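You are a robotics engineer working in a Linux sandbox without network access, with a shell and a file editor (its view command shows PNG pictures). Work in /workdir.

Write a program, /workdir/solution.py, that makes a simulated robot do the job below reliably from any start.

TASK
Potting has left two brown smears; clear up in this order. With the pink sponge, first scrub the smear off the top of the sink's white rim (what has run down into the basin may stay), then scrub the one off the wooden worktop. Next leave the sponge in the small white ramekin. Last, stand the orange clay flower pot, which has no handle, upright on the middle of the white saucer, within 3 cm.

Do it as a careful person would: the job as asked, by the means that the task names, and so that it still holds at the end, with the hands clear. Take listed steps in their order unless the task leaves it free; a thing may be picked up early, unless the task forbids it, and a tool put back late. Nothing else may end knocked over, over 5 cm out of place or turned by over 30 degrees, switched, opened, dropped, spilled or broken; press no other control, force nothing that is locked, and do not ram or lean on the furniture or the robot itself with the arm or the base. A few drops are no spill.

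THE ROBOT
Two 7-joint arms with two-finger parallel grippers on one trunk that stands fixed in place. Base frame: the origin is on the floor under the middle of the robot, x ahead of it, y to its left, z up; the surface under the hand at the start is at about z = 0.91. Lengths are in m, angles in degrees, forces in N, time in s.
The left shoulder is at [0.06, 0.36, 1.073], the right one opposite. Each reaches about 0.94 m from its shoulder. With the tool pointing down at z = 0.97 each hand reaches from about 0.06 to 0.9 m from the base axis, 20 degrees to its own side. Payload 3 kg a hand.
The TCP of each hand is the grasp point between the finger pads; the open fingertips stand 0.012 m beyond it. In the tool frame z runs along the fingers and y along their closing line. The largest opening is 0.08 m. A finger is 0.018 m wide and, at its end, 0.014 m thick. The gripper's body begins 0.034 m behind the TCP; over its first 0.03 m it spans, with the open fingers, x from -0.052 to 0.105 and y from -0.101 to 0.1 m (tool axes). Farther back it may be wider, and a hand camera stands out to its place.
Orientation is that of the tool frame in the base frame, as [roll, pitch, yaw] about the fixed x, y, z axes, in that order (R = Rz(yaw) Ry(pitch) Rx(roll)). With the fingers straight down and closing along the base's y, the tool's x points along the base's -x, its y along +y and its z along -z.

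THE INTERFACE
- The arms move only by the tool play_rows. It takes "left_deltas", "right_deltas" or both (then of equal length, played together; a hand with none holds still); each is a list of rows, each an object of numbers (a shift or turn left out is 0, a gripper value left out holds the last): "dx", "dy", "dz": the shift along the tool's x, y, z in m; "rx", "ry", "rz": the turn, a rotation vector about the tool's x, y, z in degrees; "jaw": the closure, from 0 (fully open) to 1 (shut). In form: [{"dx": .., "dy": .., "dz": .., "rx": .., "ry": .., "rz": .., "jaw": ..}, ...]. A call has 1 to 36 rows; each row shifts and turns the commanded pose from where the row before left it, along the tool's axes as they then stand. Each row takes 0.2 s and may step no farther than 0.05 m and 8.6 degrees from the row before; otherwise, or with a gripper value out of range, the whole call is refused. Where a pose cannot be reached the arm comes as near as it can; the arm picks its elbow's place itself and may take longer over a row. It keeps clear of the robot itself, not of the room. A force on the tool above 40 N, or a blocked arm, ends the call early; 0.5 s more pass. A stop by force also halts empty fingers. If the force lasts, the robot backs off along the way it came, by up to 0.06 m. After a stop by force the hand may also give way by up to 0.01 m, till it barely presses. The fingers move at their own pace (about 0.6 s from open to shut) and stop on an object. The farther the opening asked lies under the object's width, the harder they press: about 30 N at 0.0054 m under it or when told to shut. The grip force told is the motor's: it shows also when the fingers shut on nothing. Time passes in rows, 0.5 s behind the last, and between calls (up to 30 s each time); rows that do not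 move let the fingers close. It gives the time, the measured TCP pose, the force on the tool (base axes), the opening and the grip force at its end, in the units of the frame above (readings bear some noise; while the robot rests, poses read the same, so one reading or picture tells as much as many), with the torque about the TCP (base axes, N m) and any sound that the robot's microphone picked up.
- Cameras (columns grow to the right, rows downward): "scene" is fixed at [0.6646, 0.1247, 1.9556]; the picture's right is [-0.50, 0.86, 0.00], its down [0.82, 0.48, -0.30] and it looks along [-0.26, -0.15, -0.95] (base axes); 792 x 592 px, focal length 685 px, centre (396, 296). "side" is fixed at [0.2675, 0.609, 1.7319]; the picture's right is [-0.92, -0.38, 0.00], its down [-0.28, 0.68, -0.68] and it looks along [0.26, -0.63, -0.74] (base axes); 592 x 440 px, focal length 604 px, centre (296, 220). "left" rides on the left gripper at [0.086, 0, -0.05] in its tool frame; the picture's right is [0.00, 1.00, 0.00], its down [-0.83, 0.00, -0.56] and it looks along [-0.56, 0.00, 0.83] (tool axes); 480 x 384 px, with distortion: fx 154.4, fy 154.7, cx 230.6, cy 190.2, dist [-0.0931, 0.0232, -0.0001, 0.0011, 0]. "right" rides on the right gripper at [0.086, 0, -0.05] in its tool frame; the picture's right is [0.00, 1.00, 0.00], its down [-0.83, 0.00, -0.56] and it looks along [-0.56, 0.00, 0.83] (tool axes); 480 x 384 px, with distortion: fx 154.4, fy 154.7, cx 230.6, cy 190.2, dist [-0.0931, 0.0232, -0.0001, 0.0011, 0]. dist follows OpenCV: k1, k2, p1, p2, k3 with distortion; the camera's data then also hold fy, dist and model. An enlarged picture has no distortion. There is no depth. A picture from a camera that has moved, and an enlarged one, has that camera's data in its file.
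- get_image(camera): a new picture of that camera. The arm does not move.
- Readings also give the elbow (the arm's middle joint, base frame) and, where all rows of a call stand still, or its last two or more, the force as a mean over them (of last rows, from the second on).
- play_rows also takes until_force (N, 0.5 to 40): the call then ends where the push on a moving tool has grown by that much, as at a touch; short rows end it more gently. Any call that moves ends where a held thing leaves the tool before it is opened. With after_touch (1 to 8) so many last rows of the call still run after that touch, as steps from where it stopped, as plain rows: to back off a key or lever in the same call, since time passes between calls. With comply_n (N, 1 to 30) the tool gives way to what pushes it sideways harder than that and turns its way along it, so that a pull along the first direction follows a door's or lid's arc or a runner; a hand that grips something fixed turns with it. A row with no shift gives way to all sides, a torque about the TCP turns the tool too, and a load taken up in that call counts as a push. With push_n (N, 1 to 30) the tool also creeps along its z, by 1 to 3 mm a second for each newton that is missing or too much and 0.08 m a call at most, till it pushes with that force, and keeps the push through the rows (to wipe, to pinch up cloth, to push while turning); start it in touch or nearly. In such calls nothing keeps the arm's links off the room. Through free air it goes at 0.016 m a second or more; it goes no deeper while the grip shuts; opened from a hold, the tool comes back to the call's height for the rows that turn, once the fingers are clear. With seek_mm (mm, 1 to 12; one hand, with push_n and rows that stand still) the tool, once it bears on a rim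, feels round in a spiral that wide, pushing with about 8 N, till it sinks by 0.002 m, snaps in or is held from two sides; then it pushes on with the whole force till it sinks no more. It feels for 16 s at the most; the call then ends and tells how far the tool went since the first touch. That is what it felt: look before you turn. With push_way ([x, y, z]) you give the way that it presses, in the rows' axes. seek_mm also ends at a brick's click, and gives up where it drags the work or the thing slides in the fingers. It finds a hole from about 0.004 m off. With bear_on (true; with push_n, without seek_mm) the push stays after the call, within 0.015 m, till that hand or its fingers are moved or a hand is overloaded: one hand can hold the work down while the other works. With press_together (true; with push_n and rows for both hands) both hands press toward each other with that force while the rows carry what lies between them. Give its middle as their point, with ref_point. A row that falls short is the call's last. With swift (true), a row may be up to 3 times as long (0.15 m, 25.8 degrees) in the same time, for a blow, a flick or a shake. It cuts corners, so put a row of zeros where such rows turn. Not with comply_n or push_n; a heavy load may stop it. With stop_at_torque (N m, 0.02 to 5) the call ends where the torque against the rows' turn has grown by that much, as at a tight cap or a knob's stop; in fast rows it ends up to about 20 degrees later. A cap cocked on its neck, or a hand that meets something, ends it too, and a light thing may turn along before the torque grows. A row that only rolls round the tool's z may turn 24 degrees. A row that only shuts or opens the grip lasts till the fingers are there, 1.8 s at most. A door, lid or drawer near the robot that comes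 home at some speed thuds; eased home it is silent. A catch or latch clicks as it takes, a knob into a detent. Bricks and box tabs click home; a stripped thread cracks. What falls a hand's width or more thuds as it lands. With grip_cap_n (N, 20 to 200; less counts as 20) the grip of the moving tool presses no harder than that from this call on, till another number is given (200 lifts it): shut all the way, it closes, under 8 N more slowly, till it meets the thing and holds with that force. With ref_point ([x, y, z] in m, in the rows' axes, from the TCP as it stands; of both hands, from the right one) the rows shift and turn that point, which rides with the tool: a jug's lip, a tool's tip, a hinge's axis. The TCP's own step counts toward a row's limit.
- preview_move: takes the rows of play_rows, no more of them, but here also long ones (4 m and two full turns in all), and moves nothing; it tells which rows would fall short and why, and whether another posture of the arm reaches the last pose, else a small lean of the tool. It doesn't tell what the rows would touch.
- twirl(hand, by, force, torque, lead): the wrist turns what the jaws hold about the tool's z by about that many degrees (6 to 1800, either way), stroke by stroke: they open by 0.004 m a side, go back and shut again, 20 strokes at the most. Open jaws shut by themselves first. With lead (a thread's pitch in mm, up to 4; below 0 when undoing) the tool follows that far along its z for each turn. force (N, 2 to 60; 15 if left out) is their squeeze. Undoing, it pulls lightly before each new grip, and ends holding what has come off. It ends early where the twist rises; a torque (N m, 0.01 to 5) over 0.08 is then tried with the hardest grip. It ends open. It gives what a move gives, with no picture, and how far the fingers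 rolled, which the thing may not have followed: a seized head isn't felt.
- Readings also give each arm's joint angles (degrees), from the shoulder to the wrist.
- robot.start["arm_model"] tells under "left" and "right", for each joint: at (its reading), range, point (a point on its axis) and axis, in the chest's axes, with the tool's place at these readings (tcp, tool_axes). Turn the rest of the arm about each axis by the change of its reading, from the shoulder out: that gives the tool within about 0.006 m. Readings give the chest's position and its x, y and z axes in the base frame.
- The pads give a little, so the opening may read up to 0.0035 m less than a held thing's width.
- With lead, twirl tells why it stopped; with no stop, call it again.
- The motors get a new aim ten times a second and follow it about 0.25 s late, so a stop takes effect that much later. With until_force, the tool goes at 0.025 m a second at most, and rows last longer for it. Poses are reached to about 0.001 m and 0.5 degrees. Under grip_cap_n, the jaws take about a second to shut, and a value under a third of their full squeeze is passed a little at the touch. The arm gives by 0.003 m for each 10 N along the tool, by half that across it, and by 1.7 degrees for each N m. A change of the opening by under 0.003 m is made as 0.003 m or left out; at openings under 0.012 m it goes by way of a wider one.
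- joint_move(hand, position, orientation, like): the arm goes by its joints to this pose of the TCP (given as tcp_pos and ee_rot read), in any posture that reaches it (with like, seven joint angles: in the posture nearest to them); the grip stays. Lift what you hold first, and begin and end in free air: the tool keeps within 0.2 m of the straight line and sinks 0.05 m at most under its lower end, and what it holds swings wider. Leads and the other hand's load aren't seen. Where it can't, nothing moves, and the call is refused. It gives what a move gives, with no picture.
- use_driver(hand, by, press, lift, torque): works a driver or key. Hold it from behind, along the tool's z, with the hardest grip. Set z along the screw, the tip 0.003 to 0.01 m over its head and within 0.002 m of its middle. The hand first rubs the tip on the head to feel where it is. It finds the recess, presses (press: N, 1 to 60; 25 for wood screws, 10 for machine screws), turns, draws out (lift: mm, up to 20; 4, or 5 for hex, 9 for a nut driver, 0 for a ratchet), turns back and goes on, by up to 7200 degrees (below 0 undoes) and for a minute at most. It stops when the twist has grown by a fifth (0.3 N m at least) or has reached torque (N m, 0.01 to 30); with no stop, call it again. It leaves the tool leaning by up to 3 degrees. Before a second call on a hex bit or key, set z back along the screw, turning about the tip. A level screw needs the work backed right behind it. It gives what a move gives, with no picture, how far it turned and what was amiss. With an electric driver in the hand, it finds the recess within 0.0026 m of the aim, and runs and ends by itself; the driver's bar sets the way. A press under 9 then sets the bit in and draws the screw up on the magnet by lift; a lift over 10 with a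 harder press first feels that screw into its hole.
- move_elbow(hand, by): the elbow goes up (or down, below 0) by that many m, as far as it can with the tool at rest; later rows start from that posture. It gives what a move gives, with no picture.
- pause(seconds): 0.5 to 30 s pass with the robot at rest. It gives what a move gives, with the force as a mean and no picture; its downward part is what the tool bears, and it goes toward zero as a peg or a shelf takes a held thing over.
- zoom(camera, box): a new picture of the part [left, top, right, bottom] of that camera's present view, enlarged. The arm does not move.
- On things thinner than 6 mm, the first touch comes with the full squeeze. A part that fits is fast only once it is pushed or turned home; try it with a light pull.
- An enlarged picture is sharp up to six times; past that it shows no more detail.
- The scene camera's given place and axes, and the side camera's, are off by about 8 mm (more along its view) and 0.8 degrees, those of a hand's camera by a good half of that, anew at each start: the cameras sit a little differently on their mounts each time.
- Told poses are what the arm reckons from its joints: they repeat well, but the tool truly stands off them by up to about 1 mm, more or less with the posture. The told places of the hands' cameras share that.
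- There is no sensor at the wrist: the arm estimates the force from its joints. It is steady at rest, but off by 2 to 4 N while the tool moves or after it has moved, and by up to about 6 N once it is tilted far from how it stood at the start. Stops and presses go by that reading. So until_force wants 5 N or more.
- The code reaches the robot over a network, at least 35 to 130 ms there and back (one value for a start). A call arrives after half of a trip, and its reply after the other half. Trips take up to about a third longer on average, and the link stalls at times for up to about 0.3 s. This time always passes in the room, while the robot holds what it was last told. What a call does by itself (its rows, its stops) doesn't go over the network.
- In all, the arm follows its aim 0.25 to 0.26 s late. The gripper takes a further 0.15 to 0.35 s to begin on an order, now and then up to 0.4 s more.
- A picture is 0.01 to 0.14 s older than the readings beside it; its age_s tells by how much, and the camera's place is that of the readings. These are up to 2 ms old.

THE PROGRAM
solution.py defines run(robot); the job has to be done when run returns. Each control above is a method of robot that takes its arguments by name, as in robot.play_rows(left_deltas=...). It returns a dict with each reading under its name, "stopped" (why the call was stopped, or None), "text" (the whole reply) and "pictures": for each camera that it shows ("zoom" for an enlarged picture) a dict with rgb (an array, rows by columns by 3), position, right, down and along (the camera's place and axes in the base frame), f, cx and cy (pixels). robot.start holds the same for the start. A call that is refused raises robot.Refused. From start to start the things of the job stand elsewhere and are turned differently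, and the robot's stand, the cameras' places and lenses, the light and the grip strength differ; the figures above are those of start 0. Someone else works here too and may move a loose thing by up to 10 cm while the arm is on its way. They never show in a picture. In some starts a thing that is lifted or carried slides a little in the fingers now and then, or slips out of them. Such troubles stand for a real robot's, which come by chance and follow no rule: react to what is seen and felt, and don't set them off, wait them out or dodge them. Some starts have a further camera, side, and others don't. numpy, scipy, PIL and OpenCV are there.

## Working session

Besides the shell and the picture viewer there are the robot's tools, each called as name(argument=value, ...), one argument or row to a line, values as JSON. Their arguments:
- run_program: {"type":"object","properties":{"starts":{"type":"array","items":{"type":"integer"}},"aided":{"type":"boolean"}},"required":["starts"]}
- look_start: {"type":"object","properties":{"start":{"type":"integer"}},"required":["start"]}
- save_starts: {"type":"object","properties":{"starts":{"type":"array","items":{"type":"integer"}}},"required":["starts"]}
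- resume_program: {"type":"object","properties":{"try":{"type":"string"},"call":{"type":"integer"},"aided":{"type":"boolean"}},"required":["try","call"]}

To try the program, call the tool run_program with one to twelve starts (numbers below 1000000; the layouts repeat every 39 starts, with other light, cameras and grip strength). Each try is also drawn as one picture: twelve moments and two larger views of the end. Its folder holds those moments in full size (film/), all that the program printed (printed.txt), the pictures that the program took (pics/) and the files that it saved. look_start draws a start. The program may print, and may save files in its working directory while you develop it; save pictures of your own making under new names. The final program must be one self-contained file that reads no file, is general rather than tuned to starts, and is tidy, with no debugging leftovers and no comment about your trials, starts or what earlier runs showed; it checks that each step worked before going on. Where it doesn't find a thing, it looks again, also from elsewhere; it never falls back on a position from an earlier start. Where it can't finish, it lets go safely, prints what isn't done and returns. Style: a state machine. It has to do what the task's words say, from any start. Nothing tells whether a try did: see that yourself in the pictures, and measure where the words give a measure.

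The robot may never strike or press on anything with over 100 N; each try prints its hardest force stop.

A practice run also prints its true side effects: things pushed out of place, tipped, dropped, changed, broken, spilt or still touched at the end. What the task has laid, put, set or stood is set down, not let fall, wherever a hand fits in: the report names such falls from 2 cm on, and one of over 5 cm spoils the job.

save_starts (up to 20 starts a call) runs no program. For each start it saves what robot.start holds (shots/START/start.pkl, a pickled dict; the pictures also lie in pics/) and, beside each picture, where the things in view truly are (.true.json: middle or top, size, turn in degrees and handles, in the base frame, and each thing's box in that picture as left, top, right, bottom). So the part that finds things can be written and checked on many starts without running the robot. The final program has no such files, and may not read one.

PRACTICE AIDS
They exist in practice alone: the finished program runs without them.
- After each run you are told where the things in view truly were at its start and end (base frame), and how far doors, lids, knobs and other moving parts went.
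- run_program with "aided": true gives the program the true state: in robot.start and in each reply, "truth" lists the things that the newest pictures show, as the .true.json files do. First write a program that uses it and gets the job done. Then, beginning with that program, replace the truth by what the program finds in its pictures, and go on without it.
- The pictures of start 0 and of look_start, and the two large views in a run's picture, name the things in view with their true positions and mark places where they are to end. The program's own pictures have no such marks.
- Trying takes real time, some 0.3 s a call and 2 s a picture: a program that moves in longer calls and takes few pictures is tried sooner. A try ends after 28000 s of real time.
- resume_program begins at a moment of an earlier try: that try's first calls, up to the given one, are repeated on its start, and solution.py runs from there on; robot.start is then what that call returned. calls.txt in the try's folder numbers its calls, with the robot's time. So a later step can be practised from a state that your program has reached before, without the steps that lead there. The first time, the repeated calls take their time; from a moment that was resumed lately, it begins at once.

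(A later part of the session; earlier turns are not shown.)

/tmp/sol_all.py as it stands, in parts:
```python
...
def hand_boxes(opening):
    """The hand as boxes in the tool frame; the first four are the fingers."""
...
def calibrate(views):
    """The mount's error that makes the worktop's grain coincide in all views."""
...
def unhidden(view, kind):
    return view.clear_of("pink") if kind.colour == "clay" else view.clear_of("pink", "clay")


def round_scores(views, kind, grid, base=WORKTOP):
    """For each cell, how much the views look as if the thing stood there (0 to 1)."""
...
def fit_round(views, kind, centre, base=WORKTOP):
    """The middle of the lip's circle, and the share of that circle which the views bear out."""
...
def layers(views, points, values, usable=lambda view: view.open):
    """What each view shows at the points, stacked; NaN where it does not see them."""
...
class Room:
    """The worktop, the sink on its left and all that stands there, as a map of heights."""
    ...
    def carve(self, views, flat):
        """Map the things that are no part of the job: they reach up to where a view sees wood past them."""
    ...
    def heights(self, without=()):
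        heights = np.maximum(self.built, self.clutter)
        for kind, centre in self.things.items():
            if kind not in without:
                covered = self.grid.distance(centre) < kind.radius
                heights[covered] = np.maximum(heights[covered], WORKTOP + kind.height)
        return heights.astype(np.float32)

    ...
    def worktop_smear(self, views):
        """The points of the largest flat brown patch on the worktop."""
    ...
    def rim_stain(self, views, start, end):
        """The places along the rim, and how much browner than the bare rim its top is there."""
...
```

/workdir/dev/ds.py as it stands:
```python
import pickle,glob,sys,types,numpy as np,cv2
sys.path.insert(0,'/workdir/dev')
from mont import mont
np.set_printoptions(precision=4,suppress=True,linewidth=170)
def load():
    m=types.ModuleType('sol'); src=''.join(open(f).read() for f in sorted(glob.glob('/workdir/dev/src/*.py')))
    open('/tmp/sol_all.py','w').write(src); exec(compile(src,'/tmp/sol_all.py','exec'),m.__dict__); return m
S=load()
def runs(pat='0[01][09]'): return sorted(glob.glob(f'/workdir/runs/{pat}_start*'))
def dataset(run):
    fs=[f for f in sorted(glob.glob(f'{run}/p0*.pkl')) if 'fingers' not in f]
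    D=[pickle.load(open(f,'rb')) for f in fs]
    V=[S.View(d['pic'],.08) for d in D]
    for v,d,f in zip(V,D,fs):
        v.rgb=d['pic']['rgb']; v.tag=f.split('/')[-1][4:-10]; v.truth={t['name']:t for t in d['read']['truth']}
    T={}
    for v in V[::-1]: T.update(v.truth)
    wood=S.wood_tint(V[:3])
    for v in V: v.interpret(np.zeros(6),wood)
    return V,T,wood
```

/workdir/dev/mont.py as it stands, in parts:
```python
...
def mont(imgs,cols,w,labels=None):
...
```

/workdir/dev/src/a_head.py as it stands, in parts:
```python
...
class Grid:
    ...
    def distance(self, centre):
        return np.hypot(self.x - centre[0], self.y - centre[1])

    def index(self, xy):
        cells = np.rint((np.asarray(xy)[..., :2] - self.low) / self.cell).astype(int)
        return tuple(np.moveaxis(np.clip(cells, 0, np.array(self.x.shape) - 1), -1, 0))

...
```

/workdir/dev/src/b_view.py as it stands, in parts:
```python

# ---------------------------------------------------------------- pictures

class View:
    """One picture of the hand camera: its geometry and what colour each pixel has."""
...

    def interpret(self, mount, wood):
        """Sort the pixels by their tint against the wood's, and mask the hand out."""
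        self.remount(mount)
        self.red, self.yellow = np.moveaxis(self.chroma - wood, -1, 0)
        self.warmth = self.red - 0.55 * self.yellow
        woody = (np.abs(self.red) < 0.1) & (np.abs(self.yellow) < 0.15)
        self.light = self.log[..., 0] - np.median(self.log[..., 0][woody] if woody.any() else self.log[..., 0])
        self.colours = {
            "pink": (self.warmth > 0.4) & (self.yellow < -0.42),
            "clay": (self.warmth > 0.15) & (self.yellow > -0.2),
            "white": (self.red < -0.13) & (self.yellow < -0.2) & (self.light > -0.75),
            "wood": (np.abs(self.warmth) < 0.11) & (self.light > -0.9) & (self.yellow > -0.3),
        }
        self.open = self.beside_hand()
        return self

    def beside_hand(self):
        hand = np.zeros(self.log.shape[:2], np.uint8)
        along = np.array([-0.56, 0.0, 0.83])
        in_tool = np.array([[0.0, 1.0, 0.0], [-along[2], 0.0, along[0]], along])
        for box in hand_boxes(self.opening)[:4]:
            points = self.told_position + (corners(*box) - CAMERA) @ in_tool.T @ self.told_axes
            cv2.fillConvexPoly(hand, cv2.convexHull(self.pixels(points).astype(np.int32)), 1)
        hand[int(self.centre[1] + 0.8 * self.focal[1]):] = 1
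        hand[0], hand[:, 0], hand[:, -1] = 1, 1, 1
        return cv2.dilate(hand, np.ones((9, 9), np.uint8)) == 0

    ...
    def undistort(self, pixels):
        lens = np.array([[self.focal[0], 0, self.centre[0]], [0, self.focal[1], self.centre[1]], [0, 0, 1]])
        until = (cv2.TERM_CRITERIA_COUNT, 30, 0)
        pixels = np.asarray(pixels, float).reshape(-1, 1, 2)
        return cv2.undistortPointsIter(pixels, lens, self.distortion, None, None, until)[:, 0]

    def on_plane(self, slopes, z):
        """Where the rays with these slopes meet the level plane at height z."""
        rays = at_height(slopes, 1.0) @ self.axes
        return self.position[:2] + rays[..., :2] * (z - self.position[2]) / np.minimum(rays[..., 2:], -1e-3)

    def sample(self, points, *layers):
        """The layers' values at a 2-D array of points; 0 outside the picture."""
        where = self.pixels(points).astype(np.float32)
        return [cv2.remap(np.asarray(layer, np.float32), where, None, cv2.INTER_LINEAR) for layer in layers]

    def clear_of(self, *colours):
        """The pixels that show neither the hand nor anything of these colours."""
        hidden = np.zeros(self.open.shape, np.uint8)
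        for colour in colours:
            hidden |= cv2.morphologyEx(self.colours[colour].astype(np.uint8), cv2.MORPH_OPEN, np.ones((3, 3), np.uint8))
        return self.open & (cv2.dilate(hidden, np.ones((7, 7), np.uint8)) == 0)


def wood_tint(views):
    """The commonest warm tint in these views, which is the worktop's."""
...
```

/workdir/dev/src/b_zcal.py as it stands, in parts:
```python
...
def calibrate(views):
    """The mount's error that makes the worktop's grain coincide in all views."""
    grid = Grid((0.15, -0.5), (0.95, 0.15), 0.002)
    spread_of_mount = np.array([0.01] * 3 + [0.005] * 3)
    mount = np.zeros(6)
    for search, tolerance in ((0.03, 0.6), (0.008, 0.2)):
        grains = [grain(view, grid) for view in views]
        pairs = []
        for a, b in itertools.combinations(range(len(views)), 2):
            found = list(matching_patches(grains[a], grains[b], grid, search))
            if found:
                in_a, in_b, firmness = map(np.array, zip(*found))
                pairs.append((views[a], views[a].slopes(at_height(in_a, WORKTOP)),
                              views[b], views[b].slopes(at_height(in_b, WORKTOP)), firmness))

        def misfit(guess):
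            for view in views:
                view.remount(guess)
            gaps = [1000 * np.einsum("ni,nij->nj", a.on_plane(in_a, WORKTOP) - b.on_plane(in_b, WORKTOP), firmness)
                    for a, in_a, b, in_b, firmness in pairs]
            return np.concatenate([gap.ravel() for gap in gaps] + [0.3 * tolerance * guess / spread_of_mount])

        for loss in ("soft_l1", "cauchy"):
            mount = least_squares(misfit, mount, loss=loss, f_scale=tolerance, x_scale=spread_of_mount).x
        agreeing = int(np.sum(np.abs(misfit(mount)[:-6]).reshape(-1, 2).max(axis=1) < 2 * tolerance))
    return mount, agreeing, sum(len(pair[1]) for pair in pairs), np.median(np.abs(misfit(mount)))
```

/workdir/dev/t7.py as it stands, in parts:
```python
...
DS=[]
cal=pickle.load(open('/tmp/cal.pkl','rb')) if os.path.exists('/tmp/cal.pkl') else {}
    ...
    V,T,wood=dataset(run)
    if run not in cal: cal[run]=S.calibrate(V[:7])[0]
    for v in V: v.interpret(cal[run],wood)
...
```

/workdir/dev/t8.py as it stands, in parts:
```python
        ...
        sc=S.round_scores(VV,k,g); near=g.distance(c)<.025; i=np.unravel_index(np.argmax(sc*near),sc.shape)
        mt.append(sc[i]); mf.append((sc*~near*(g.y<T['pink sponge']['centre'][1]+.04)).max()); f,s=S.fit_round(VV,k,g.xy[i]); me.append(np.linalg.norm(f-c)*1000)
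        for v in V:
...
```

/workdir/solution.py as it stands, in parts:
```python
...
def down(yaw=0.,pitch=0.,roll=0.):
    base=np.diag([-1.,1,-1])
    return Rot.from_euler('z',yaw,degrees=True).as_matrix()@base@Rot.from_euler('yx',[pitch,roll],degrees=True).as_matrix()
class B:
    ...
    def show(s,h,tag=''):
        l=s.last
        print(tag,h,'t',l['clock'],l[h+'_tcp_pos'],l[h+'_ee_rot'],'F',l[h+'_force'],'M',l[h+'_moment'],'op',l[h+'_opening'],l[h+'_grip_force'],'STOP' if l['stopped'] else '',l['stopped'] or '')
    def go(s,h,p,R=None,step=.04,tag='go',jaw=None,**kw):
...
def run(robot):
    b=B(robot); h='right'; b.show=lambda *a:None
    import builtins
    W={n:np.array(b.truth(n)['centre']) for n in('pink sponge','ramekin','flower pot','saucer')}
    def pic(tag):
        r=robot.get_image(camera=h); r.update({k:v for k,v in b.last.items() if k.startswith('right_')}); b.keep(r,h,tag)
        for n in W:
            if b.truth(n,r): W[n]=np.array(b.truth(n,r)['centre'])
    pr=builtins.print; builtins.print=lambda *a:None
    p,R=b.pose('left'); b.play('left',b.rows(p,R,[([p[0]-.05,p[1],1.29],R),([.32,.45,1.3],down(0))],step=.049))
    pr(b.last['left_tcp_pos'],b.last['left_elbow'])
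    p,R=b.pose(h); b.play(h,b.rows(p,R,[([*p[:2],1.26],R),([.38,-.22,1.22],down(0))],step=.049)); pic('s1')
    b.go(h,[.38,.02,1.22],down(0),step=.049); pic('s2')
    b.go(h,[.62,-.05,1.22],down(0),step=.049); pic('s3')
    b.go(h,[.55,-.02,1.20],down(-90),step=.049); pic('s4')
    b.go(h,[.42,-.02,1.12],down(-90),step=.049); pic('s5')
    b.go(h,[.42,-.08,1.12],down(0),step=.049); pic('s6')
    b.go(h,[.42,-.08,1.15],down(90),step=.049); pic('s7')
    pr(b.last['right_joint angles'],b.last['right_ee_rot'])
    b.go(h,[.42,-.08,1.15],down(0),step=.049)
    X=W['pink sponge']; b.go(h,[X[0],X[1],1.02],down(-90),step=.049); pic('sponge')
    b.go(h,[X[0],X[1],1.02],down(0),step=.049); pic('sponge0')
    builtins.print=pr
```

View /workdir/view/v.png

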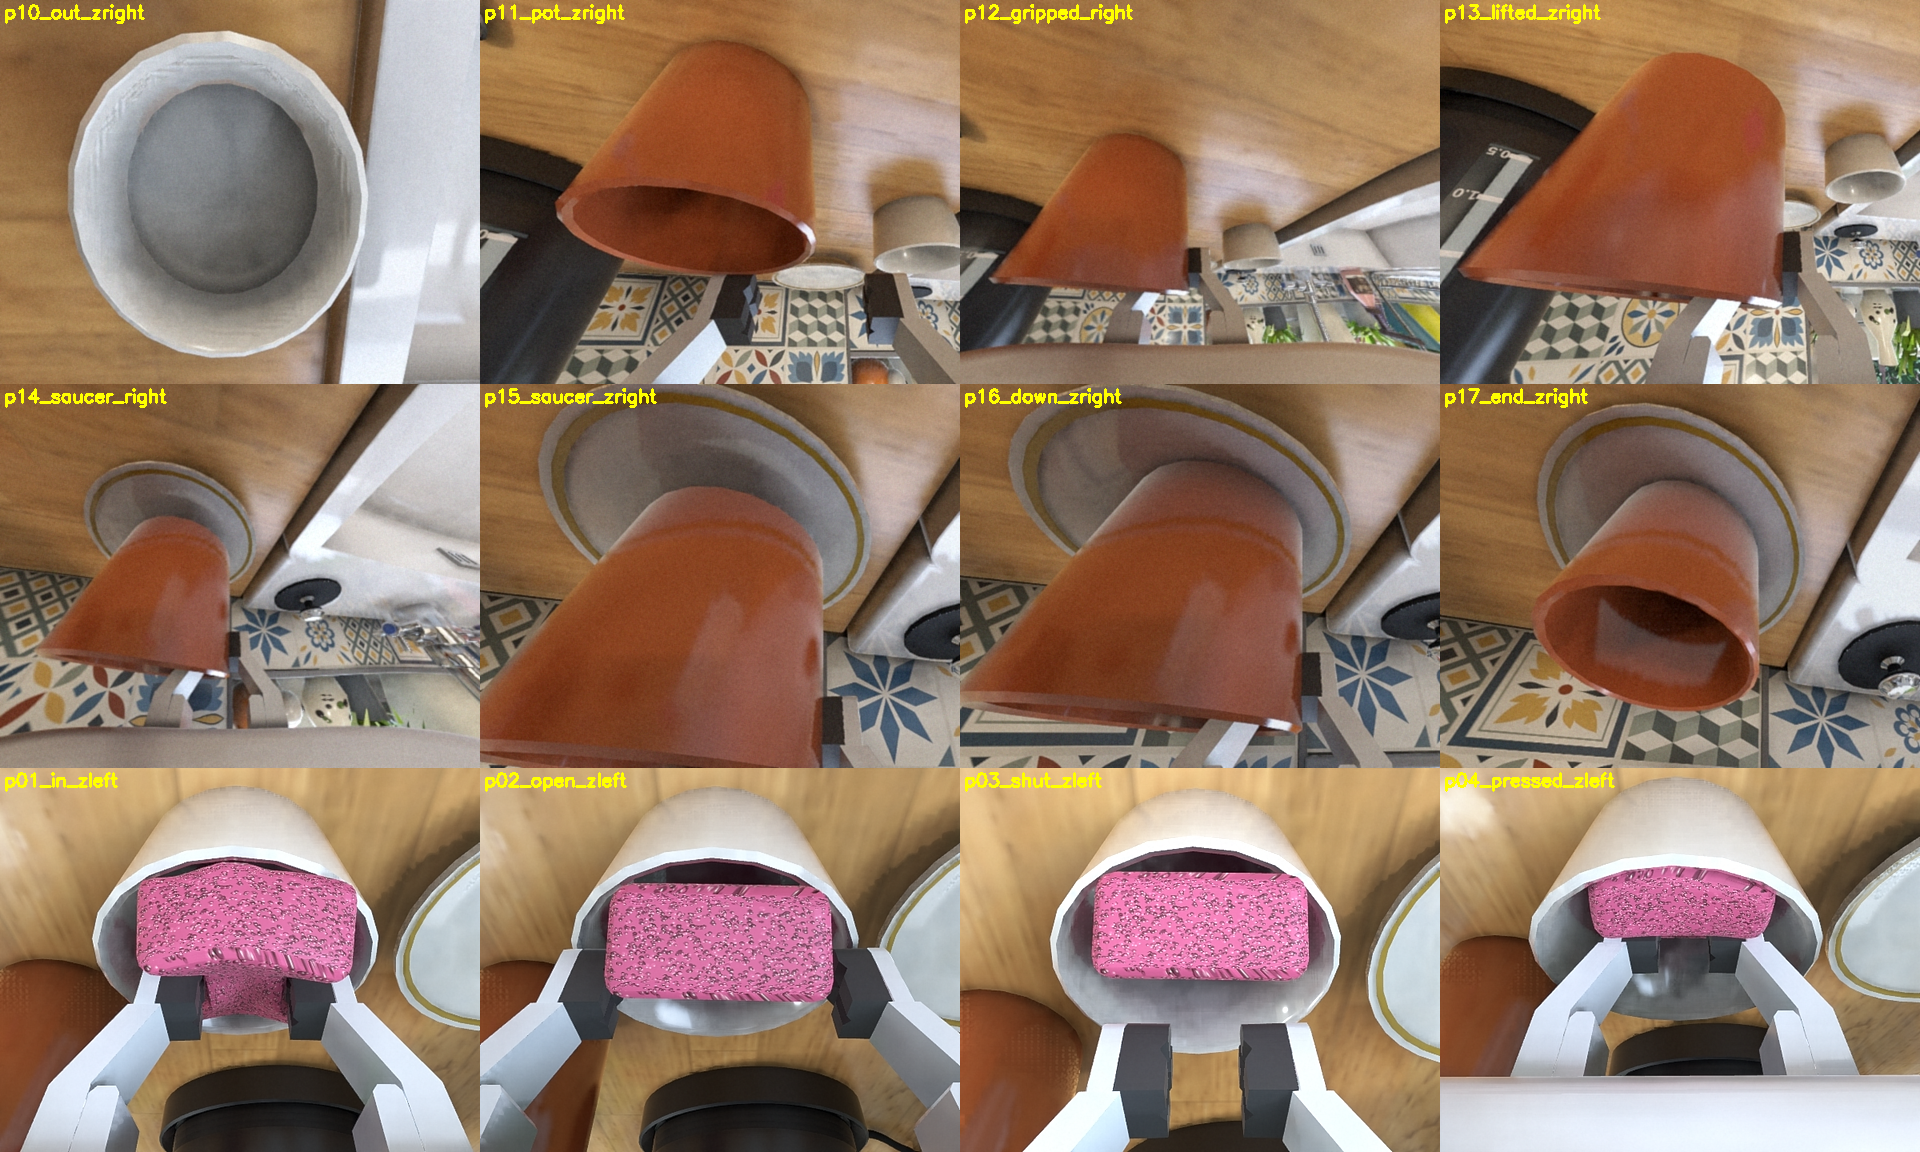

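```bash
cd /workdir; cat > dev/t9.py <<'E'
from t7 import *
import time
ims=[];lab=[];ims2=[];ims3=[]
for (V,T,wood),run in zip(DS,runs()):
    if '010' not in run: continue
    VV=V[:6]
    t=time.time()
    R=S.Room(VV); sp=np.array(T['pink sponge']['centre'][:2])
    for k in S.ROUND_THINGS: R.things[k]=np.array(T[k.name]['centre'][:2])
    sm=R.worktop_smear(VV)
    flat=(R.grid.distance(sp)<.055)|(R.grid.distance(sm.mean(0))<.06)
    R.carve(VV,flat)
    a,st=R.rim_stain(VV,R.front,R.back-.14); p=st.mean(1); d=a[p>.15]+R.origin[0]-sp[0]
    print(run[-7:],'rim %.4f yaw %.2f front %.3f back %.3f'%(R.origin[1]-sp[1],R.yaw,R.front+R.origin[0]-sp[0],R.back+R.origin[0]-sp[0]),'smear',sm.min(0)-sp,sm.max(0)-sp,len(sm),'rimsm %.3f %.3f max %.2f rest %.3f'%(d.min(),d.max(),p.max(),st[np.abs(a+R.origin[0]-sp[0]+.05)>.05].max()),'%.1fs'%(time.time()-t))
    H=R.heights(); im=cv2.applyColorMap(np.clip((H-.88)*800,0,255).astype(np.uint8),cv2.COLORMAP_TURBO); im[R.grid.index(sm)]=255
    ims.append(im[:,:300].copy()); lab.append(run[-7:])
    ims2.append(cv2.applyColorMap(np.clip((R.dbg+.1)*600,0,255).astype(np.uint8),cv2.COLORMAP_TURBO)[:,:300].copy())
    st=S.layers(VV,R.grid.at(.91),lambda v:v.colours['wood']); ims3.append(cv2.cvtColor((np.nan_to_num(np.nanmean(st,0))*255).astype(np.uint8),cv2.COLOR_GRAY2BGR)[:,:300].copy())
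    m6=S.calibrate(VV)[0]; m5=S.calibrate(V[:5])[0]; m7=cal[run]; print('     ',np.round(np.degrees((m6-m7)[:3]),2),np.round((m6-m7)[3:]*1000,1),np.round(np.degrees((m5-m7)[:3]),2),np.round((m5-m7)[3:]*1000,1))
cv2.imwrite('/workdir/view/v.png',mont(ims[:6]+ims2[:6]+ims3[:6],6,320,lab[:6]*3))
E
cd dev; python3 t9.py 2>&1 | grep -v -i warn
```

```text
  st=S.layers(VV,R.grid.at(.91),lambda v:v.colours['wood']); ims3.append(cv2.cvtColor((np.nan_to_num(np.nanmean(st,0))*255).astype(np.uint8),cv2.COLOR_GRAY2BGR)[:,:300].copy())
start13 rim 0.0693 yaw -0.07 front -0.159 back 0.462 smear [-0.117 -0.145] [-0.063 -0.082] 271 rimsm -0.078 -0.019 max 0.37 rest 0.017 1.8s
      [-0.03  0.04 -0.  ] [0.6 0.4 0.2] [ 0.02  0.03 -0.  ] [ 0.5 -0.1  0.2]
_start2 rim 0.0677 yaw -0.05 front -0.157 back 0.467 smear [-0.115 -0.144] [-0.061 -0.081] 257 rimsm -0.077 -0.017 max 0.37 rest 0.021 1.7s
      [-0.02  0.02  0.01] [ 0.  -0.  -0.2] [-0.2  -0.01 -0.  ] [-0.3  1.3 -0.2]
start20 rim 0.0676 yaw -0.12 front -0.160 back 0.470 smear [-0.115 -0.142] [-0.064 -0.082] 255 rimsm -0.077 -0.019 max 0.34 rest 0.053 1.6s
      [0.02 0.02 0.  ] [0.4 0.1 0.3] [0.17 0.04 0.01] [ 0.7 -1.1  0.4]
start24 rim 0.0677 yaw -0.11 front -0.160 back 0.467 smear [-0.115 -0.144] [-0.064 -0.081] 253 rimsm -0.079 -0.019 max 0.36 rest 0.024 1.4s
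      [ 0.03 -0.01 -0.01] [0.3 0.1 0.3] [ 0.03 -0.01 -0.02] [0.3 0.1 0.4]
start26 rim 0.0665 yaw -0.33 front -0.159 back 0.470 smear [-0.115 -0.143] [-0.061 -0.083] 256 rimsm -0.077 -0.017 max 0.36 rest 0.041 1.8s
      [0.01 0.   0.01] [ 0.  -0.   0.1] [-0.02  0.01  0.02] [0.1 0.2 0. ]
start36 rim 0.0675 yaw -0.07 front -0.158 back 0.467 smear [-0.115 -0.144] [-0.064 -0.084] 242 rimsm -0.077 -0.017 max 0.36 rest 0.013 1.6s
      [ 0.02 -0.01  0.01] [-0.3 -0.4 -0.3] [-0.23 -0.01  0.02] [-0.5  1.6 -0.4]
start38 rim 0.0675 yaw -0.56 front -0.158 back 0.467 smear [-0.117 -0.142] [-0.063 -0.082] 255 rimsm -0.077 -0.019 max 0.36 rest 0.050 1.4s
      [-0.02  0.   -0.  ] [0.1 0.1 0. ] [ 0.03 -0.   -0.01] [-0.  -0.3 -0. ]
_start5 rim 0.0674 yaw -0.04 front -0.160 back 0.551 smear [-0.115 -0.144] [-0.064 -0.084] 252 rimsm -0.077 -0.017 max 0.36 rest 0.077 1.6s
      [0.01 0.03 0.01] [0.3 0.  0.1] [0.02 0.03 0.  ] [ 0.4 -0.1  0.2]
```

View /workdir/view/v.png

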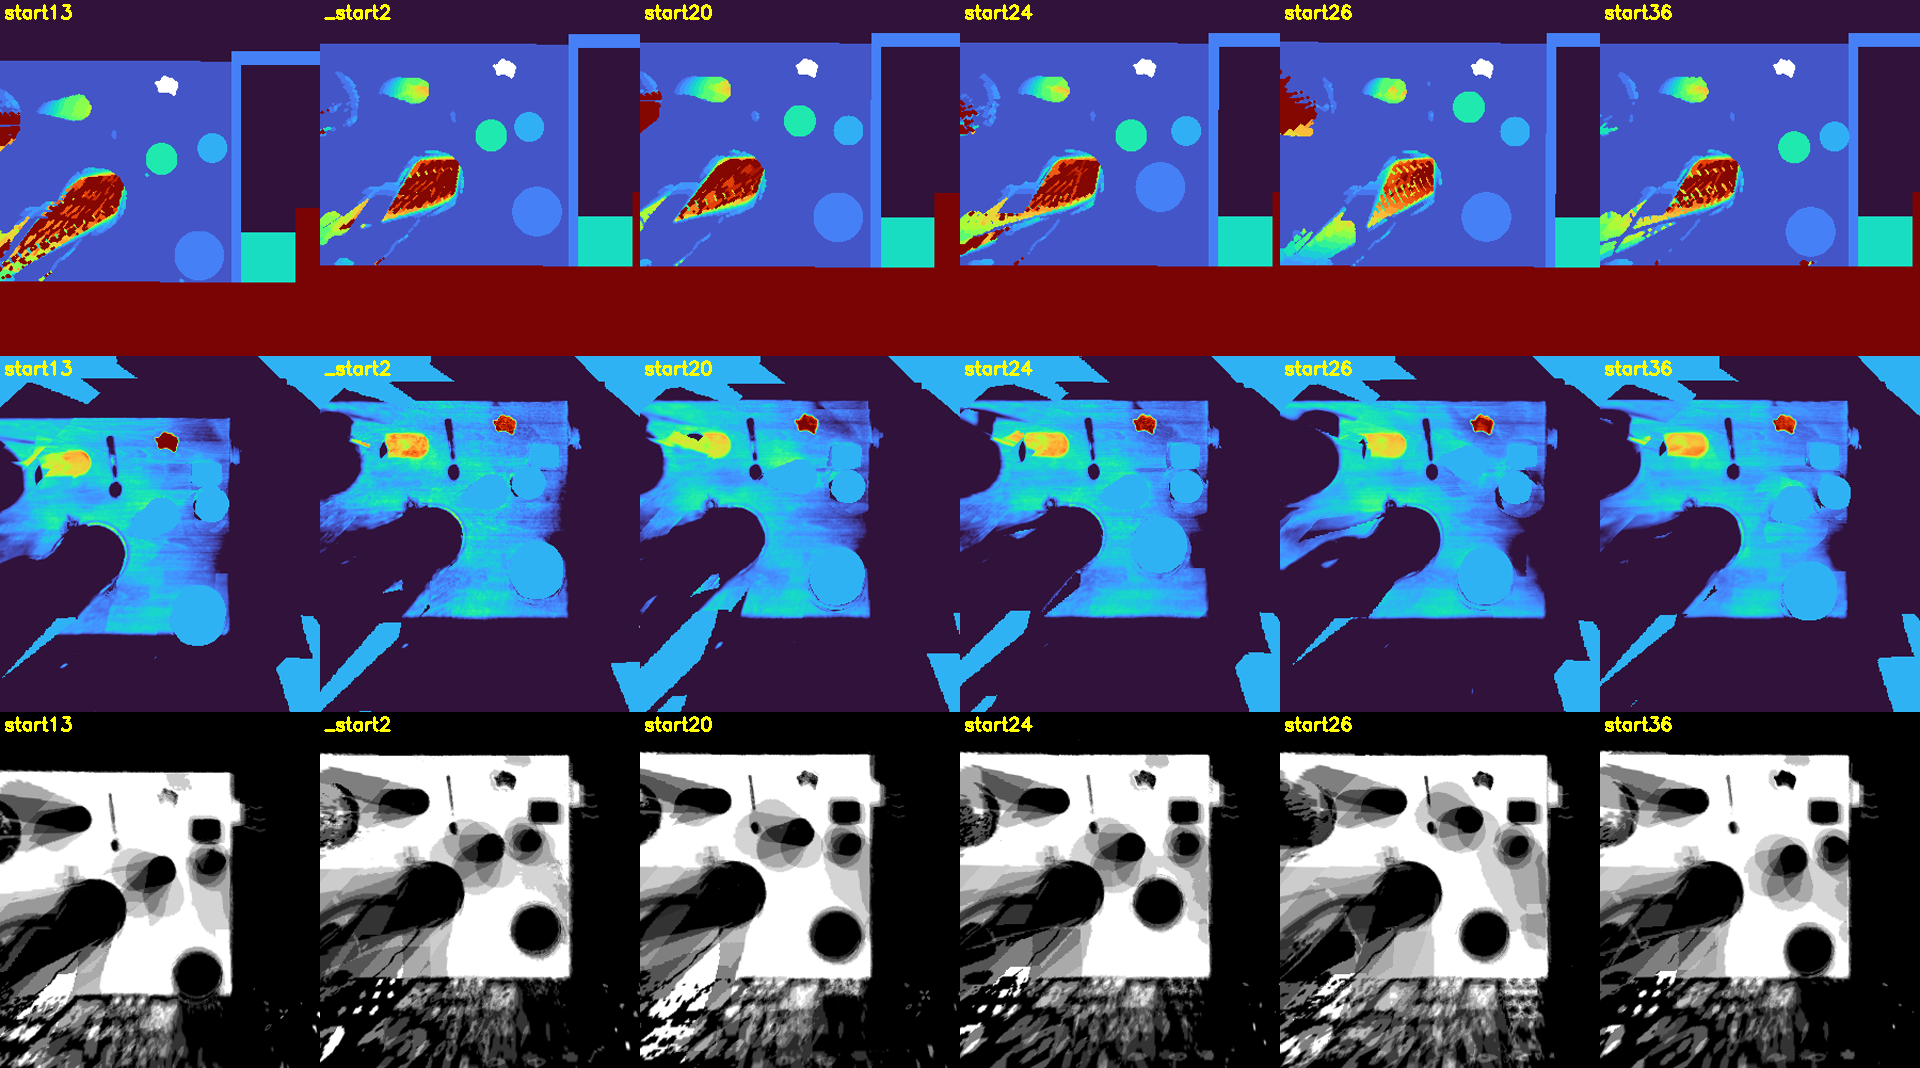

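```bash
cd /workdir; cat > dev/src/a_head.py <<'E'
"""Scrub two smears off with the sponge, leave it in the ramekin, stand the flower pot on the saucer.

The right arm does the job and sees it through its hand camera; the left arm only moves aside.
The job itself is the state machine `Job` at the end of this file.
"""
import itertools
from collections import Counter, namedtuple
from enum import Enum, auto

import cv2
import numpy as np
from scipy import ndimage
from scipy.optimize import least_squares
from scipy.spatial.transform import Rotation

# The room and the things (m).
WORKTOP = 0.91
RIM = WORKTOP + 0.02
BASIN = WORKTOP - 0.11
RIM_WIDTH = 0.03
SPONGE = np.array([0.066, 0.046, 0.025])
FLOOR_THICKNESS = 0.009  # of the saucer and of the ramekin

# A round thing is known by its colour and by the step round its lip: `edge` is the radius of that
# step, and `contrast` the mix of log red, green and blue that rises there on the way outward.
Round = namedtuple("Round", "name radius height colour edge contrast")
SAUCER = Round("saucer", 0.070, 0.020, "white", 0.0712, (0.4, 0, -1))
POT = Round("flower pot", 0.045, 0.080, "clay", 0.040, (0, 1, 0))
RAMEKIN = Round("ramekin", 0.042, 0.045, "white", 0.0425, (0.6, 0, -1))
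POT_FOOT = 0.034

# The robot (m, degrees).
SHOULDER = np.array([0.06, -0.36, 1.073])
WRIST_BEHIND_TCP = 0.21
WRIST_REACH = 0.77
YAW_RANGE = (-110, 170)
CAMERA = np.array([0.086, 0.0, -0.05])
FULL_OPENING = 0.08
FINGERTIP = 0.012


class Setback(Exception):
    """Something went otherwise than planned; the job can go on from a fresh look."""


class NotFound(Setback):
    """Something does not show in the pictures."""

    def __str__(self):
        return f"the {self.args[0]} was not found"


# ---------------------------------------------------------------- geometry

def heading(degrees):
    """Unit vector(s) in the floor plane."""
    angle = np.radians(degrees)
    return np.stack([np.cos(angle), np.sin(angle)], -1)


def at_height(xy, z):
    xy = np.asarray(xy, float)[..., :2]
    return np.concatenate([xy, np.full(xy.shape[:-1] + (1,), z)], -1)


def distance(a, b):
    """In the floor plane."""
    return np.linalg.norm(np.asarray(a)[..., :2] - np.asarray(b)[..., :2], axis=-1)


def pose(xy, z, yaw, lean=0.0):
    """A pose of the hand: its camera faces toward `yaw`, its wrist leans back from there by `lean`."""
    return np.array([xy[0], xy[1], z, yaw, lean], float)


def raised(hand_pose, by):
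    return hand_pose + [0, 0, by, 0, 0]


def tool_axes(poses):
    angles = np.stack([poses[..., 3], 180 - poses[..., 4]], -1)
    return Rotation.from_euler("ZY", angles.reshape(-1, 2), degrees=True).as_matrix().reshape(poses.shape[:-1] + (3, 3))


def yaws_like(yaw, period):
    """The yaws within the wrist's range that differ from this one by whole periods."""
    return np.arange(YAW_RANGE[0] + (yaw - YAW_RANGE[0]) % period, YAW_RANGE[1], period)


def overreach(poses):
    """By how much the poses lie beyond the arm's easy reach."""
    wrists = poses[..., :3] - WRIST_BEHIND_TCP * tool_axes(poses)[..., 2]
    return np.maximum(np.linalg.norm(wrists - SHOULDER, axis=-1) - WRIST_REACH, 0)


def corners(low, high):
    return np.array(list(itertools.product(*zip(low, high))), float)


def box_surface(low, high, spacing):
    counts = np.ceil(np.subtract(high, low) / spacing).astype(int) + 1
    points = np.array(list(itertools.product(*map(np.linspace, low, high, counts))))
    return points[np.any((points == low) | (points == high), axis=1)]


def finger_boxes(opening):
    boxes = []
    for side in (1, -1):
        for half_width, thickness, z0, z1 in ((0.009, 0.014, -0.004, FINGERTIP), (0.0105, 0.026, -0.034, -0.004)):
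            y0, y1 = sorted((side * opening / 2, side * (opening / 2 + thickness)))
            boxes.append(((-half_width, y0, z0), (half_width, y1, z1)))
    return boxes


def hand_points(opening):
    """Points on the fingers, the body, the camera and the wrist, in the tool frame."""
    body = (((-0.031, -0.102, -0.07), (0.031, 0.102, -0.034)), ((-0.052, -0.02, -0.08), (-0.028, 0.02, -0.044)),
            ((0.03, -0.014, -0.081), (0.105, 0.014, -0.045)), ((-0.06, -0.06, -0.15), (0.06, 0.06, -0.12)))
    return np.concatenate([box_surface(*box, 0.016) for box in finger_boxes(opening)]
                          + [box_surface(*box, 0.03) for box in body])


class Grid:
    """A raster over the floor plane; rows run along x, columns along y."""

    def __init__(self, low, high, cell):
        self.low, self.cell = np.array(low, float), cell
        self.x, self.y = np.meshgrid(*(np.arange(a, b, cell) for a, b in zip(low, high)), indexing="ij")
        self.xy = np.stack([self.x, self.y], -1)

    @classmethod
    def around(cls, centre, reach, cell):
        return cls(np.subtract(centre[:2], reach), np.add(centre[:2], reach), cell)

    def at(self, z):
        return at_height(self.xy, z)

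    def distance(self, centre):
        return np.hypot(self.x - centre[0], self.y - centre[1])

    def index(self, xy):
        cells = np.rint((np.asarray(xy)[..., :2] - self.low) / self.cell).astype(int)
        return tuple(np.moveaxis(np.clip(cells, 0, np.array(self.x.shape) - 1), -1, 0))

    def disc(self, diameter):
        steps = np.arange(-round(diameter / 2 / self.cell), round(diameter / 2 / self.cell) + 1)
        return (np.hypot(steps, steps[:, None]) < steps[-1] + 0.45).astype(np.uint8)

    def opened(self, mask, diameter):
        """The mask without its parts that are narrower than `diameter`."""
        return cv2.morphologyEx(mask.astype(np.uint8), cv2.MORPH_OPEN, self.disc(diameter)) > 0


def largest_patch(mask):
    labels, count = ndimage.label(mask, np.ones((3, 3)))
    return labels == 1 + np.argmax(np.bincount(labels.ravel())[1:]) if count else mask

E
python3 - <<'E'
p='dev/src/b_view.py'; s=open(p).read()
s=s.replace('hand_boxes(self.opening)[:4]','finger_boxes(self.opening)')
s=s.replace('''    def interpret(self, mount, wood):''','''    def interpret(self, mount, wood):''')
open(p,'w').write(s)
p='dev/src/b_zcal.py'; s=open(p).read()
a=s.index('        agreeing =')
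s=s[:a]+'''    if np.sum(np.abs(misfit(mount)) < 2 * tolerance) < 300:
        raise NotFound("grain of the worktop")
    return mount

'''
open(p,'w').write(s)
E
cat > dev/src/d_sponge.py <<'E'

# ---------------------------------------------------------------- fitting shapes to outlines

# `size` is the length, width and height as the sponge lies; `yaw` is the direction of its length.
Sponge = namedtuple("Sponge", "centre yaw size misfit")
Outline = namedtuple("Outline", "view slopes extents unhidden")
AROUND = heading(np.arange(0, 360, 7.5))


def outline(view, colour):
    """The largest patch of a colour: how far it extends each way, and whether it truly ends there."""
    mask = (view.colours[colour] & view.open).astype(np.uint8)
    for operation in (cv2.MORPH_CLOSE, cv2.MORPH_OPEN):
        mask = cv2.morphologyEx(mask, operation, np.ones((3, 3), np.uint8))
    contour = max(cv2.findContours(mask, cv2.RETR_EXTERNAL, cv2.CHAIN_APPROX_NONE)[0], key=cv2.contourArea, default=None)
    if contour is None or cv2.contourArea(contour) < 40:
        return None
    pixels = contour[:, 0]
    inner = cv2.erode(view.open.astype(np.uint8), np.ones((5, 5), np.uint8))[pixels[:, 1], pixels[:, 0]] > 0
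    slopes = view.undistort(pixels)
    reach = slopes @ AROUND.T
    return Outline(view, slopes, reach.max(axis=0), inner[reach.argmax(axis=0)])


def outline_gaps(outlines, points):
    """How far (mm) the hull of the points stands out over the outlines, each way in each view."""
    return np.concatenate([((found.view.slopes(points) @ AROUND.T).max(axis=0) - found.extents)[found.unhidden]
                           * 1000 * ((points.mean(axis=0) - found.view.position) @ found.view.axes[2])
                           for found in outlines])


def sponge_points(centre, yaw, size):
    """Points whose hull is the sponge, a box with rounded edges."""
    half = size / 2 + 0.0005
    box = np.concatenate([corners(bevel - half, half - bevel) for bevel in 0.002 * (1 - np.eye(3))])
    return centre + Rotation.from_euler("z", yaw, degrees=True).apply(box)


def fit_sponge(views, floors_near):
    """The pose in which the sponge, resting on one of its faces, best fills its outline in the views."""
    outlines = [found for view in views if (found := outline(view, "pink")) and found.unhidden.mean() > 0.4]
    if not outlines:
        return None
    best = max(outlines, key=lambda found: found.unhidden.mean() * len(found.slopes))
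    fits = []
    for floor, order in itertools.product((WORKTOP, RIM, WORKTOP + RAMEKIN.height, BASIN), ([0, 1, 2], [0, 2, 1], [1, 2, 0])):
        size = SPONGE[order]
        z = floor + size[2] / 2
        start = best.view.on_plane(best.slopes, z).mean(axis=0)
        if not np.any(np.abs(floors_near(start) - floor) < 0.002):
            continue

        def gaps(guess):
            return outline_gaps(outlines, sponge_points(at_height(guess, z), guess[2], size))

        yaw = min(range(0, 180, 15), key=lambda turn: np.std(gaps([*start, turn])))
        fit = least_squares(gaps, [*start, yaw], loss="soft_l1", f_scale=0.7, x_scale=[0.001, 0.001, 1])
        fits.append(Sponge(at_height(fit.x, z), fit.x[2], size, np.mean(np.abs(fit.fun))))
    return min(fits, key=lambda fit: fit.misfit, default=None)


def pot_points(foot, tilt=(0.0, 0.0)):
    """Points on the pot, given the middle of its foot and its tilt as a level rotation vector."""
    rings = [at_height(AROUND[::2] * np.interp(z, (0, POT.height), (POT_FOOT, POT.radius)), z)
             for z in (0, POT.height / 2, POT.height)]
    return foot + Rotation.from_rotvec([*tilt, 0]).apply(np.concatenate(rings))


def fit_pot(view, foot):
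    """The pot's foot and tilt, from its outline in a close view; None if it is not near `foot`."""
    found = outline(view, "clay")
    if found is None or found.unhidden.mean() < 0.4:
        return None
    slack = np.array([0.004] * 3 + [0.1] * 2)
    fit = least_squares(lambda off: np.concatenate([outline_gaps([found], pot_points(foot + off[:3], off[3:])), off / slack]),
                        np.zeros(5), loss="soft_l1", f_scale=0.7, x_scale=slack)
    return (foot + fit.x[:3], fit.x[3:], np.median(np.abs(fit.fun[:-5])))

E
cat > dev/src/e_room.py <<'E'

# ---------------------------------------------------------------- the room

def layers(views, points, values, usable=lambda view: view.open):
    """What each view shows at the points, stacked; NaN where it does not see them."""
    stack = []
    for view in views:
        seen, value = view.sample(points, usable(view), values(view))
        stack.append(np.where(seen > 0.99, value, np.nan))
    return np.array(stack)


def median_of(stack, least=1, upper=False):
    """The lower or upper median over the views that see a point; 0 where fewer than `least` do."""
    count = np.sum(np.isfinite(stack), axis=0)
    middle = np.take_along_axis(np.sort(stack, axis=0), np.maximum(count - 1 + upper, 0)[None] // 2, 0)[0]
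    return np.where(count >= least, middle, 0.0)


class Room:
    """The worktop, the sink on its left and all that stands there, as a map of heights."""

    LEDGE = 0.14  # the sink's back ledge, which bears the plug and the taps
    TALL = 1.6

    def __init__(self, views):
        self.grid = Grid((0.1, -0.65), (1.1, 0.6), 0.003)
        self.things = {}
        self.trace_edges(views)
        along, across = self.measure(self.grid.xy)
        self.worktop = (along > self.front) & (along < self.back) & (across < 0)
        self.built = np.where(self.worktop, WORKTOP, 0.0)
        self.built[(along > self.front - 0.03) & (across >= 0)] = RIM
        self.built[(along > self.front + 0.01) & (across > RIM_WIDTH)] = BASIN
        self.built[(along > self.back - self.LEDGE) & (across > RIM_WIDTH)] = RIM + 0.05
        self.built[(along > self.back - 1.5 * self.LEDGE) & (across > 0.2) | (along >= self.back)] = self.TALL
        self.clutter = np.zeros_like(self.built)

    def trace_edges(self, views):
        """Find the rim's outer edge, and the worktop's front and back."""
        grid = self.grid
        wood = layers(views, grid.at(WORKTOP), lambda view: view.colours["wood"] & (view.yellow > -0.17))
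        wood = largest_patch(grid.opened(median_of(wood, 2) > 0.5, 0.018))
        white = median_of(layers(views, grid.at(RIM), lambda view: view.colours["white"])) > 0.5
        plain = median_of(layers(views, grid.at(WORKTOP), lambda view: view.colours["wood"]), upper=True) > 0.5
        last_wood = np.where(largest_patch(grid.opened(plain, 0.012)), grid.y, -np.inf).max(axis=1)
        first_white = np.where(white & (grid.y > last_wood[:, None] - 0.005), grid.y, np.inf).min(axis=1)
        rows = wood.any(axis=1) & (first_white < last_wood + 0.03)
        if rows.sum() * grid.cell < 0.25:
            raise NotFound("rim of the sink")
        x, y = grid.x[rows, 0], first_white[rows]
        line = least_squares(lambda p: p[0] + p[1] * (x - x.mean()) - y, [np.median(y), 0.0],
                             loss="cauchy", f_scale=0.0015).x
        self.origin = np.array([x.mean(), line[0]])
        self.yaw = np.degrees(np.arctan(line[1]))
        self.axes = heading([self.yaw, self.yaw + 90])
        along, across = self.measure(grid.xy)
        strip = wood & (across > -0.25) & (across < -0.02)
        columns = strip.any(axis=0)
        self.front = np.percentile(np.where(strip, along, np.inf).min(axis=0)[columns], 30)
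        self.back = np.percentile(np.where(strip, along, -np.inf).max(axis=0)[columns], 70)

    def measure(self, xy):
        """How far points lie along the rim, and across it from its outer edge toward the basin."""
        return np.moveaxis((np.asarray(xy)[..., :2] - self.origin) @ self.axes.T, -1, 0)

    def place(self, along, across):
        return self.origin + np.stack(np.broadcast_arrays(along, across), -1) @ self.axes

    def base(self, kind, centre):
        """The height that a round thing at `centre` stands on."""
        on_saucer = kind is POT and SAUCER in self.things and distance(centre, self.things[SAUCER]) < SAUCER.radius
        return WORKTOP + on_saucer * FLOOR_THICKNESS

    def floors_near(self, xy):
        return np.unique(self.heights(clutter=False)[self.grid.distance(xy) < 0.02])

    def sight(self, kind, views, near=None):
        """Where the views show a round thing, searching round `near` or everywhere; None if nowhere."""
        grid = self.grid if near is None else Grid.around(near, 0.18, 0.002)
        base = WORKTOP if near is None else self.base(kind, near)
        cells = self.grid.index(grid.xy)
        possible = self.worktop[cells] & (self.clutter[cells] < WORKTOP + 0.05) & (self.measure(grid.xy)[1] < -0.02)
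        for other, centre in self.things.items():
            if other is not kind and other.colour == kind.colour:
                possible &= grid.distance(centre) > other.radius
        scores = round_scores(views, kind, grid, base) * possible
        best = np.unravel_index(np.argmax(scores), scores.shape)
        if scores[best] < 0.5:
            return None
        centre, share = fit_round(views, kind, grid.xy[best], self.base(kind, grid.xy[best]))
        return centre if share > 0.25 else None

    def carve(self, views, flat):
        """Map the things that are no part of the job: they reach up to where a view sees wood past them."""
        solid = self.worktop & ~flat & (self.measure(self.grid.xy)[0] < self.back - 0.015)
        for kind, centre in self.things.items():
            solid &= self.grid.distance(centre) > kind.radius + 0.015
        bare = [cv2.erode((view.colours["wood"] & view.open).astype(np.uint8), np.ones((2, 2), np.uint8)) for view in views]
        clutter = np.zeros(solid.shape, np.float32)
        for z in np.arange(WORKTOP, WORKTOP + 0.26, 0.015):
            for view, wood in zip(views, bare):
                solid &= view.sample(self.grid.at(z), wood)[0] < 0.5
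            solid = self.grid.opened(solid, 0.012)
            clutter[solid] = z + 0.015
        self.clutter = cv2.dilate(clutter, self.grid.disc(0.03))

    def heights(self, without=(), clutter=True):
        heights = np.maximum(self.built, self.clutter * clutter)
        for kind, centre in self.things.items():
            if kind not in without:
                covered = self.grid.distance(centre) < kind.radius
                heights[covered] = np.maximum(heights[covered], self.base(kind, centre) + kind.height)
        return heights.astype(np.float32)

    # ------------------------------------------------------------ smears

    def in_sight(self, view, points):
        """Whether no round thing stands between the camera and the points."""
        free = np.ones(points.shape[:-1], bool)
        for kind, centre in self.things.items():
            for share in (0.0, 0.33, 0.67, 1.0):
                rise = (WORKTOP + share * kind.height - points[..., 2:]) / (view.position[2] - points[..., 2:])
                free &= distance(points + np.maximum(rise, 0) * (view.position - points), centre) > kind.radius + 0.005
        return free

    def stain(self, views, points):
        """How much browner than the surface at large each view shows the points; NaN where they are hidden."""
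        stack = layers(views, points, lambda view: (view.red + view.yellow) / 2, lambda view: view.clear_of("pink"))
        for view, layer in zip(views, stack):
            layer[~self.in_sight(view, points)] = np.nan
        return stack

    def worktop_smear(self, views):
        """The points of the largest flat brown patch on the worktop."""
        points = self.grid.at(WORKTOP)
        brown = (median_of(self.stain(views, points), 2, upper=True) > 0.16) & self.worktop
        brown &= median_of(layers(views, points, lambda view: view.yellow - 0.55 * view.red), 2, upper=True) > 0
        brown &= self.measure(points)[1] < -0.01
        return self.grid.xy[largest_patch(self.grid.opened(brown, 0.012))]

    def worktop_rest(self, views, smear):
        """The brown points in and round a smear's place, and the share of that place which was seen."""
        grid = Grid(smear.min(axis=0) - 0.045, smear.max(axis=0) + 0.045, 0.001)
        cells = self.grid.index(grid.xy)
        along, across = self.measure(grid.xy)
        stack = self.stain(views, grid.at(WORKTOP))
        stack[:, (along < self.front + 0.006) | (across > -0.008) | (self.clutter[cells] > 0)] = np.nan
        for layer in stack:
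            if np.isfinite(layer).any():
                layer -= np.nanmedian(layer)
        seen = np.isfinite(stack).any(axis=0)[grid.index(smear)].mean()
        self.dbg = median_of(stack)
        return grid.xy[grid.opened(median_of(stack) > 0.1, 0.002)], seen

    def rim_smear(self, views, start, end, least):
        """The places along the rim where its top is browner than bare by `least`, and the share seen."""
        along = np.arange(start, end, 0.001)
        stack = self.stain(views, at_height(self.place(along[:, None], np.arange(0.004, RIM_WIDTH - 0.003, 0.001)), RIM))
        for layer in stack:
            if np.isfinite(layer).any():
                layer -= np.nanpercentile(layer, 20)
        brown = ndimage.binary_opening(median_of(stack) > least, np.ones((3, 3)))
        self.dbg = median_of(stack)
        return along[brown.any(axis=1)], np.isfinite(stack).any(axis=0).mean()

    # ------------------------------------------------------------ keeping clear

    def lowest(self, poses, body, heights, margin):
        """For each pose, the lowest TCP height that keeps the body's points `margin` off the heights."""
        heights = cv2.dilate(heights, self.grid.disc(2 * margin))
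        points = body @ np.swapaxes(tool_axes(poses), -1, -2)
        under = heights[self.grid.index(points[..., :2] + poses[..., None, :2])]
        return np.max(under - points[..., 2], axis=-1) + 0.8 * margin

    def clearance(self, poses, body, floor, without=()):
        """How far the body stays from all that is higher than `floor`, up to 24 mm; negative if it collides."""
        heights = self.heights(without)
        heights[heights < floor + 0.002] = 0
        clearance = np.full(poses.shape[:-1], -0.02)
        for margin in (0, 0.003, 0.006, 0.009, 0.012, 0.018, 0.024):
            clearance[self.lowest(poses, body, heights, margin) <= poses[..., 2]] = margin
        return clearance

    def route(self, start, goal, body, margin, stay_low, without=()):
        """Poses from above `start` to above `goal` that keep clear; with `stay_low`, rather round things than over."""
        vias = [(start[:2] + goal[:2]) / 2]
        if stay_low:
            lattice = self.grid.xy[::10, ::10][self.worktop[::10, ::10]]
            vias += list(lattice[distance(lattice, start) + distance(lattice, goal) < distance(start, goal) + 0.14])
        count = int((distance(start, goal) + 0.002 * np.abs(goal - start)[3:].max()) / 0.012) + 4
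        shares = np.linspace(0, 1, count)
        paths = np.array([np.linspace(start, goal, count)] * len(vias))
        for path, via in zip(paths, vias):
            legs = np.cumsum([0, distance(start, via) + 1e-6, distance(via, goal) + 1e-6])
            for axis in (0, 1):
                path[:, axis] = np.interp(shares * legs[-1], legs, (start[axis], via[axis], goal[axis]))
        apart = np.maximum(np.abs(shares - shares[:, None]) * (count - 1) - 1, 0) * 0.015
        for room_to_spare in (margin, margin / 2, 0.003):
            needed = self.lowest(paths, body, self.heights(without), room_to_spare)
            heights = np.maximum(paths[..., 2], np.max(needed[:, None, :] - apart, axis=-1))
            lengths = distance(paths[:, 1:], paths[:, :-1]).sum(axis=1)
            best = np.argmin(lengths + 4 * heights.max(axis=1) + 4 * heights.mean(axis=1))
            if heights[best].max() < max(1.25, start[2], goal[2]) + 0.01:
                paths[best, :, 2] = heights[best]
                return paths[best]
        raise Setback("no free way for the hand")

    def free_spot(self, near, keep_off):
        """A bare place on the worktop near `near`, away from edges, things and the points `keep_off`."""
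        bare = np.abs(self.heights() - WORKTOP) < 0.002
        bare[self.grid.index(keep_off)] = False
        space = ndimage.distance_transform_edt(bare) * self.grid.cell
        worth = np.minimum(space, 0.075) - 0.12 * self.grid.distance(near) - (self.grid.distance(SHOULDER) > 0.7)
        return self.grid.xy[np.unravel_index(np.argmax(worth), worth.shape)]

E
cat > dev/src/f_arm.py <<'E'

# ---------------------------------------------------------------- the arm

class Arm:
    """One arm, moved through poses given in the base frame."""

    ROWS_PER_CALL = 36
    TURN_PER_ROW = 7.5

    def __init__(self, robot, side):
        self.robot, self.side, self.reply = robot, side, robot.start

    def read(self, name):
        return np.array(self.reply[f"{self.side}_{name}"], float)

    @property
    def axes(self):
        return Rotation.from_euler("xyz", self.read("ee_rot"), degrees=True).as_matrix()

    @property
    def pose(self):
        axes, position = self.axes, self.read("tcp_pos")
        yaw = (np.degrees(np.arctan2(-axes[0, 1], axes[1, 1])) + 150) % 360 - 150
        return pose(position, position[2], yaw, np.degrees(np.arctan2(axes[:2, 2] @ heading(yaw), -axes[2, 2])))

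    @property
    def opening(self):
        return float(self.read("opening"))

    def to_base(self, points):
        return self.read("tcp_pos") + points @ self.axes.T

    def to_tool(self, points):
        return (points - self.read("tcp_pos")) @ self.axes

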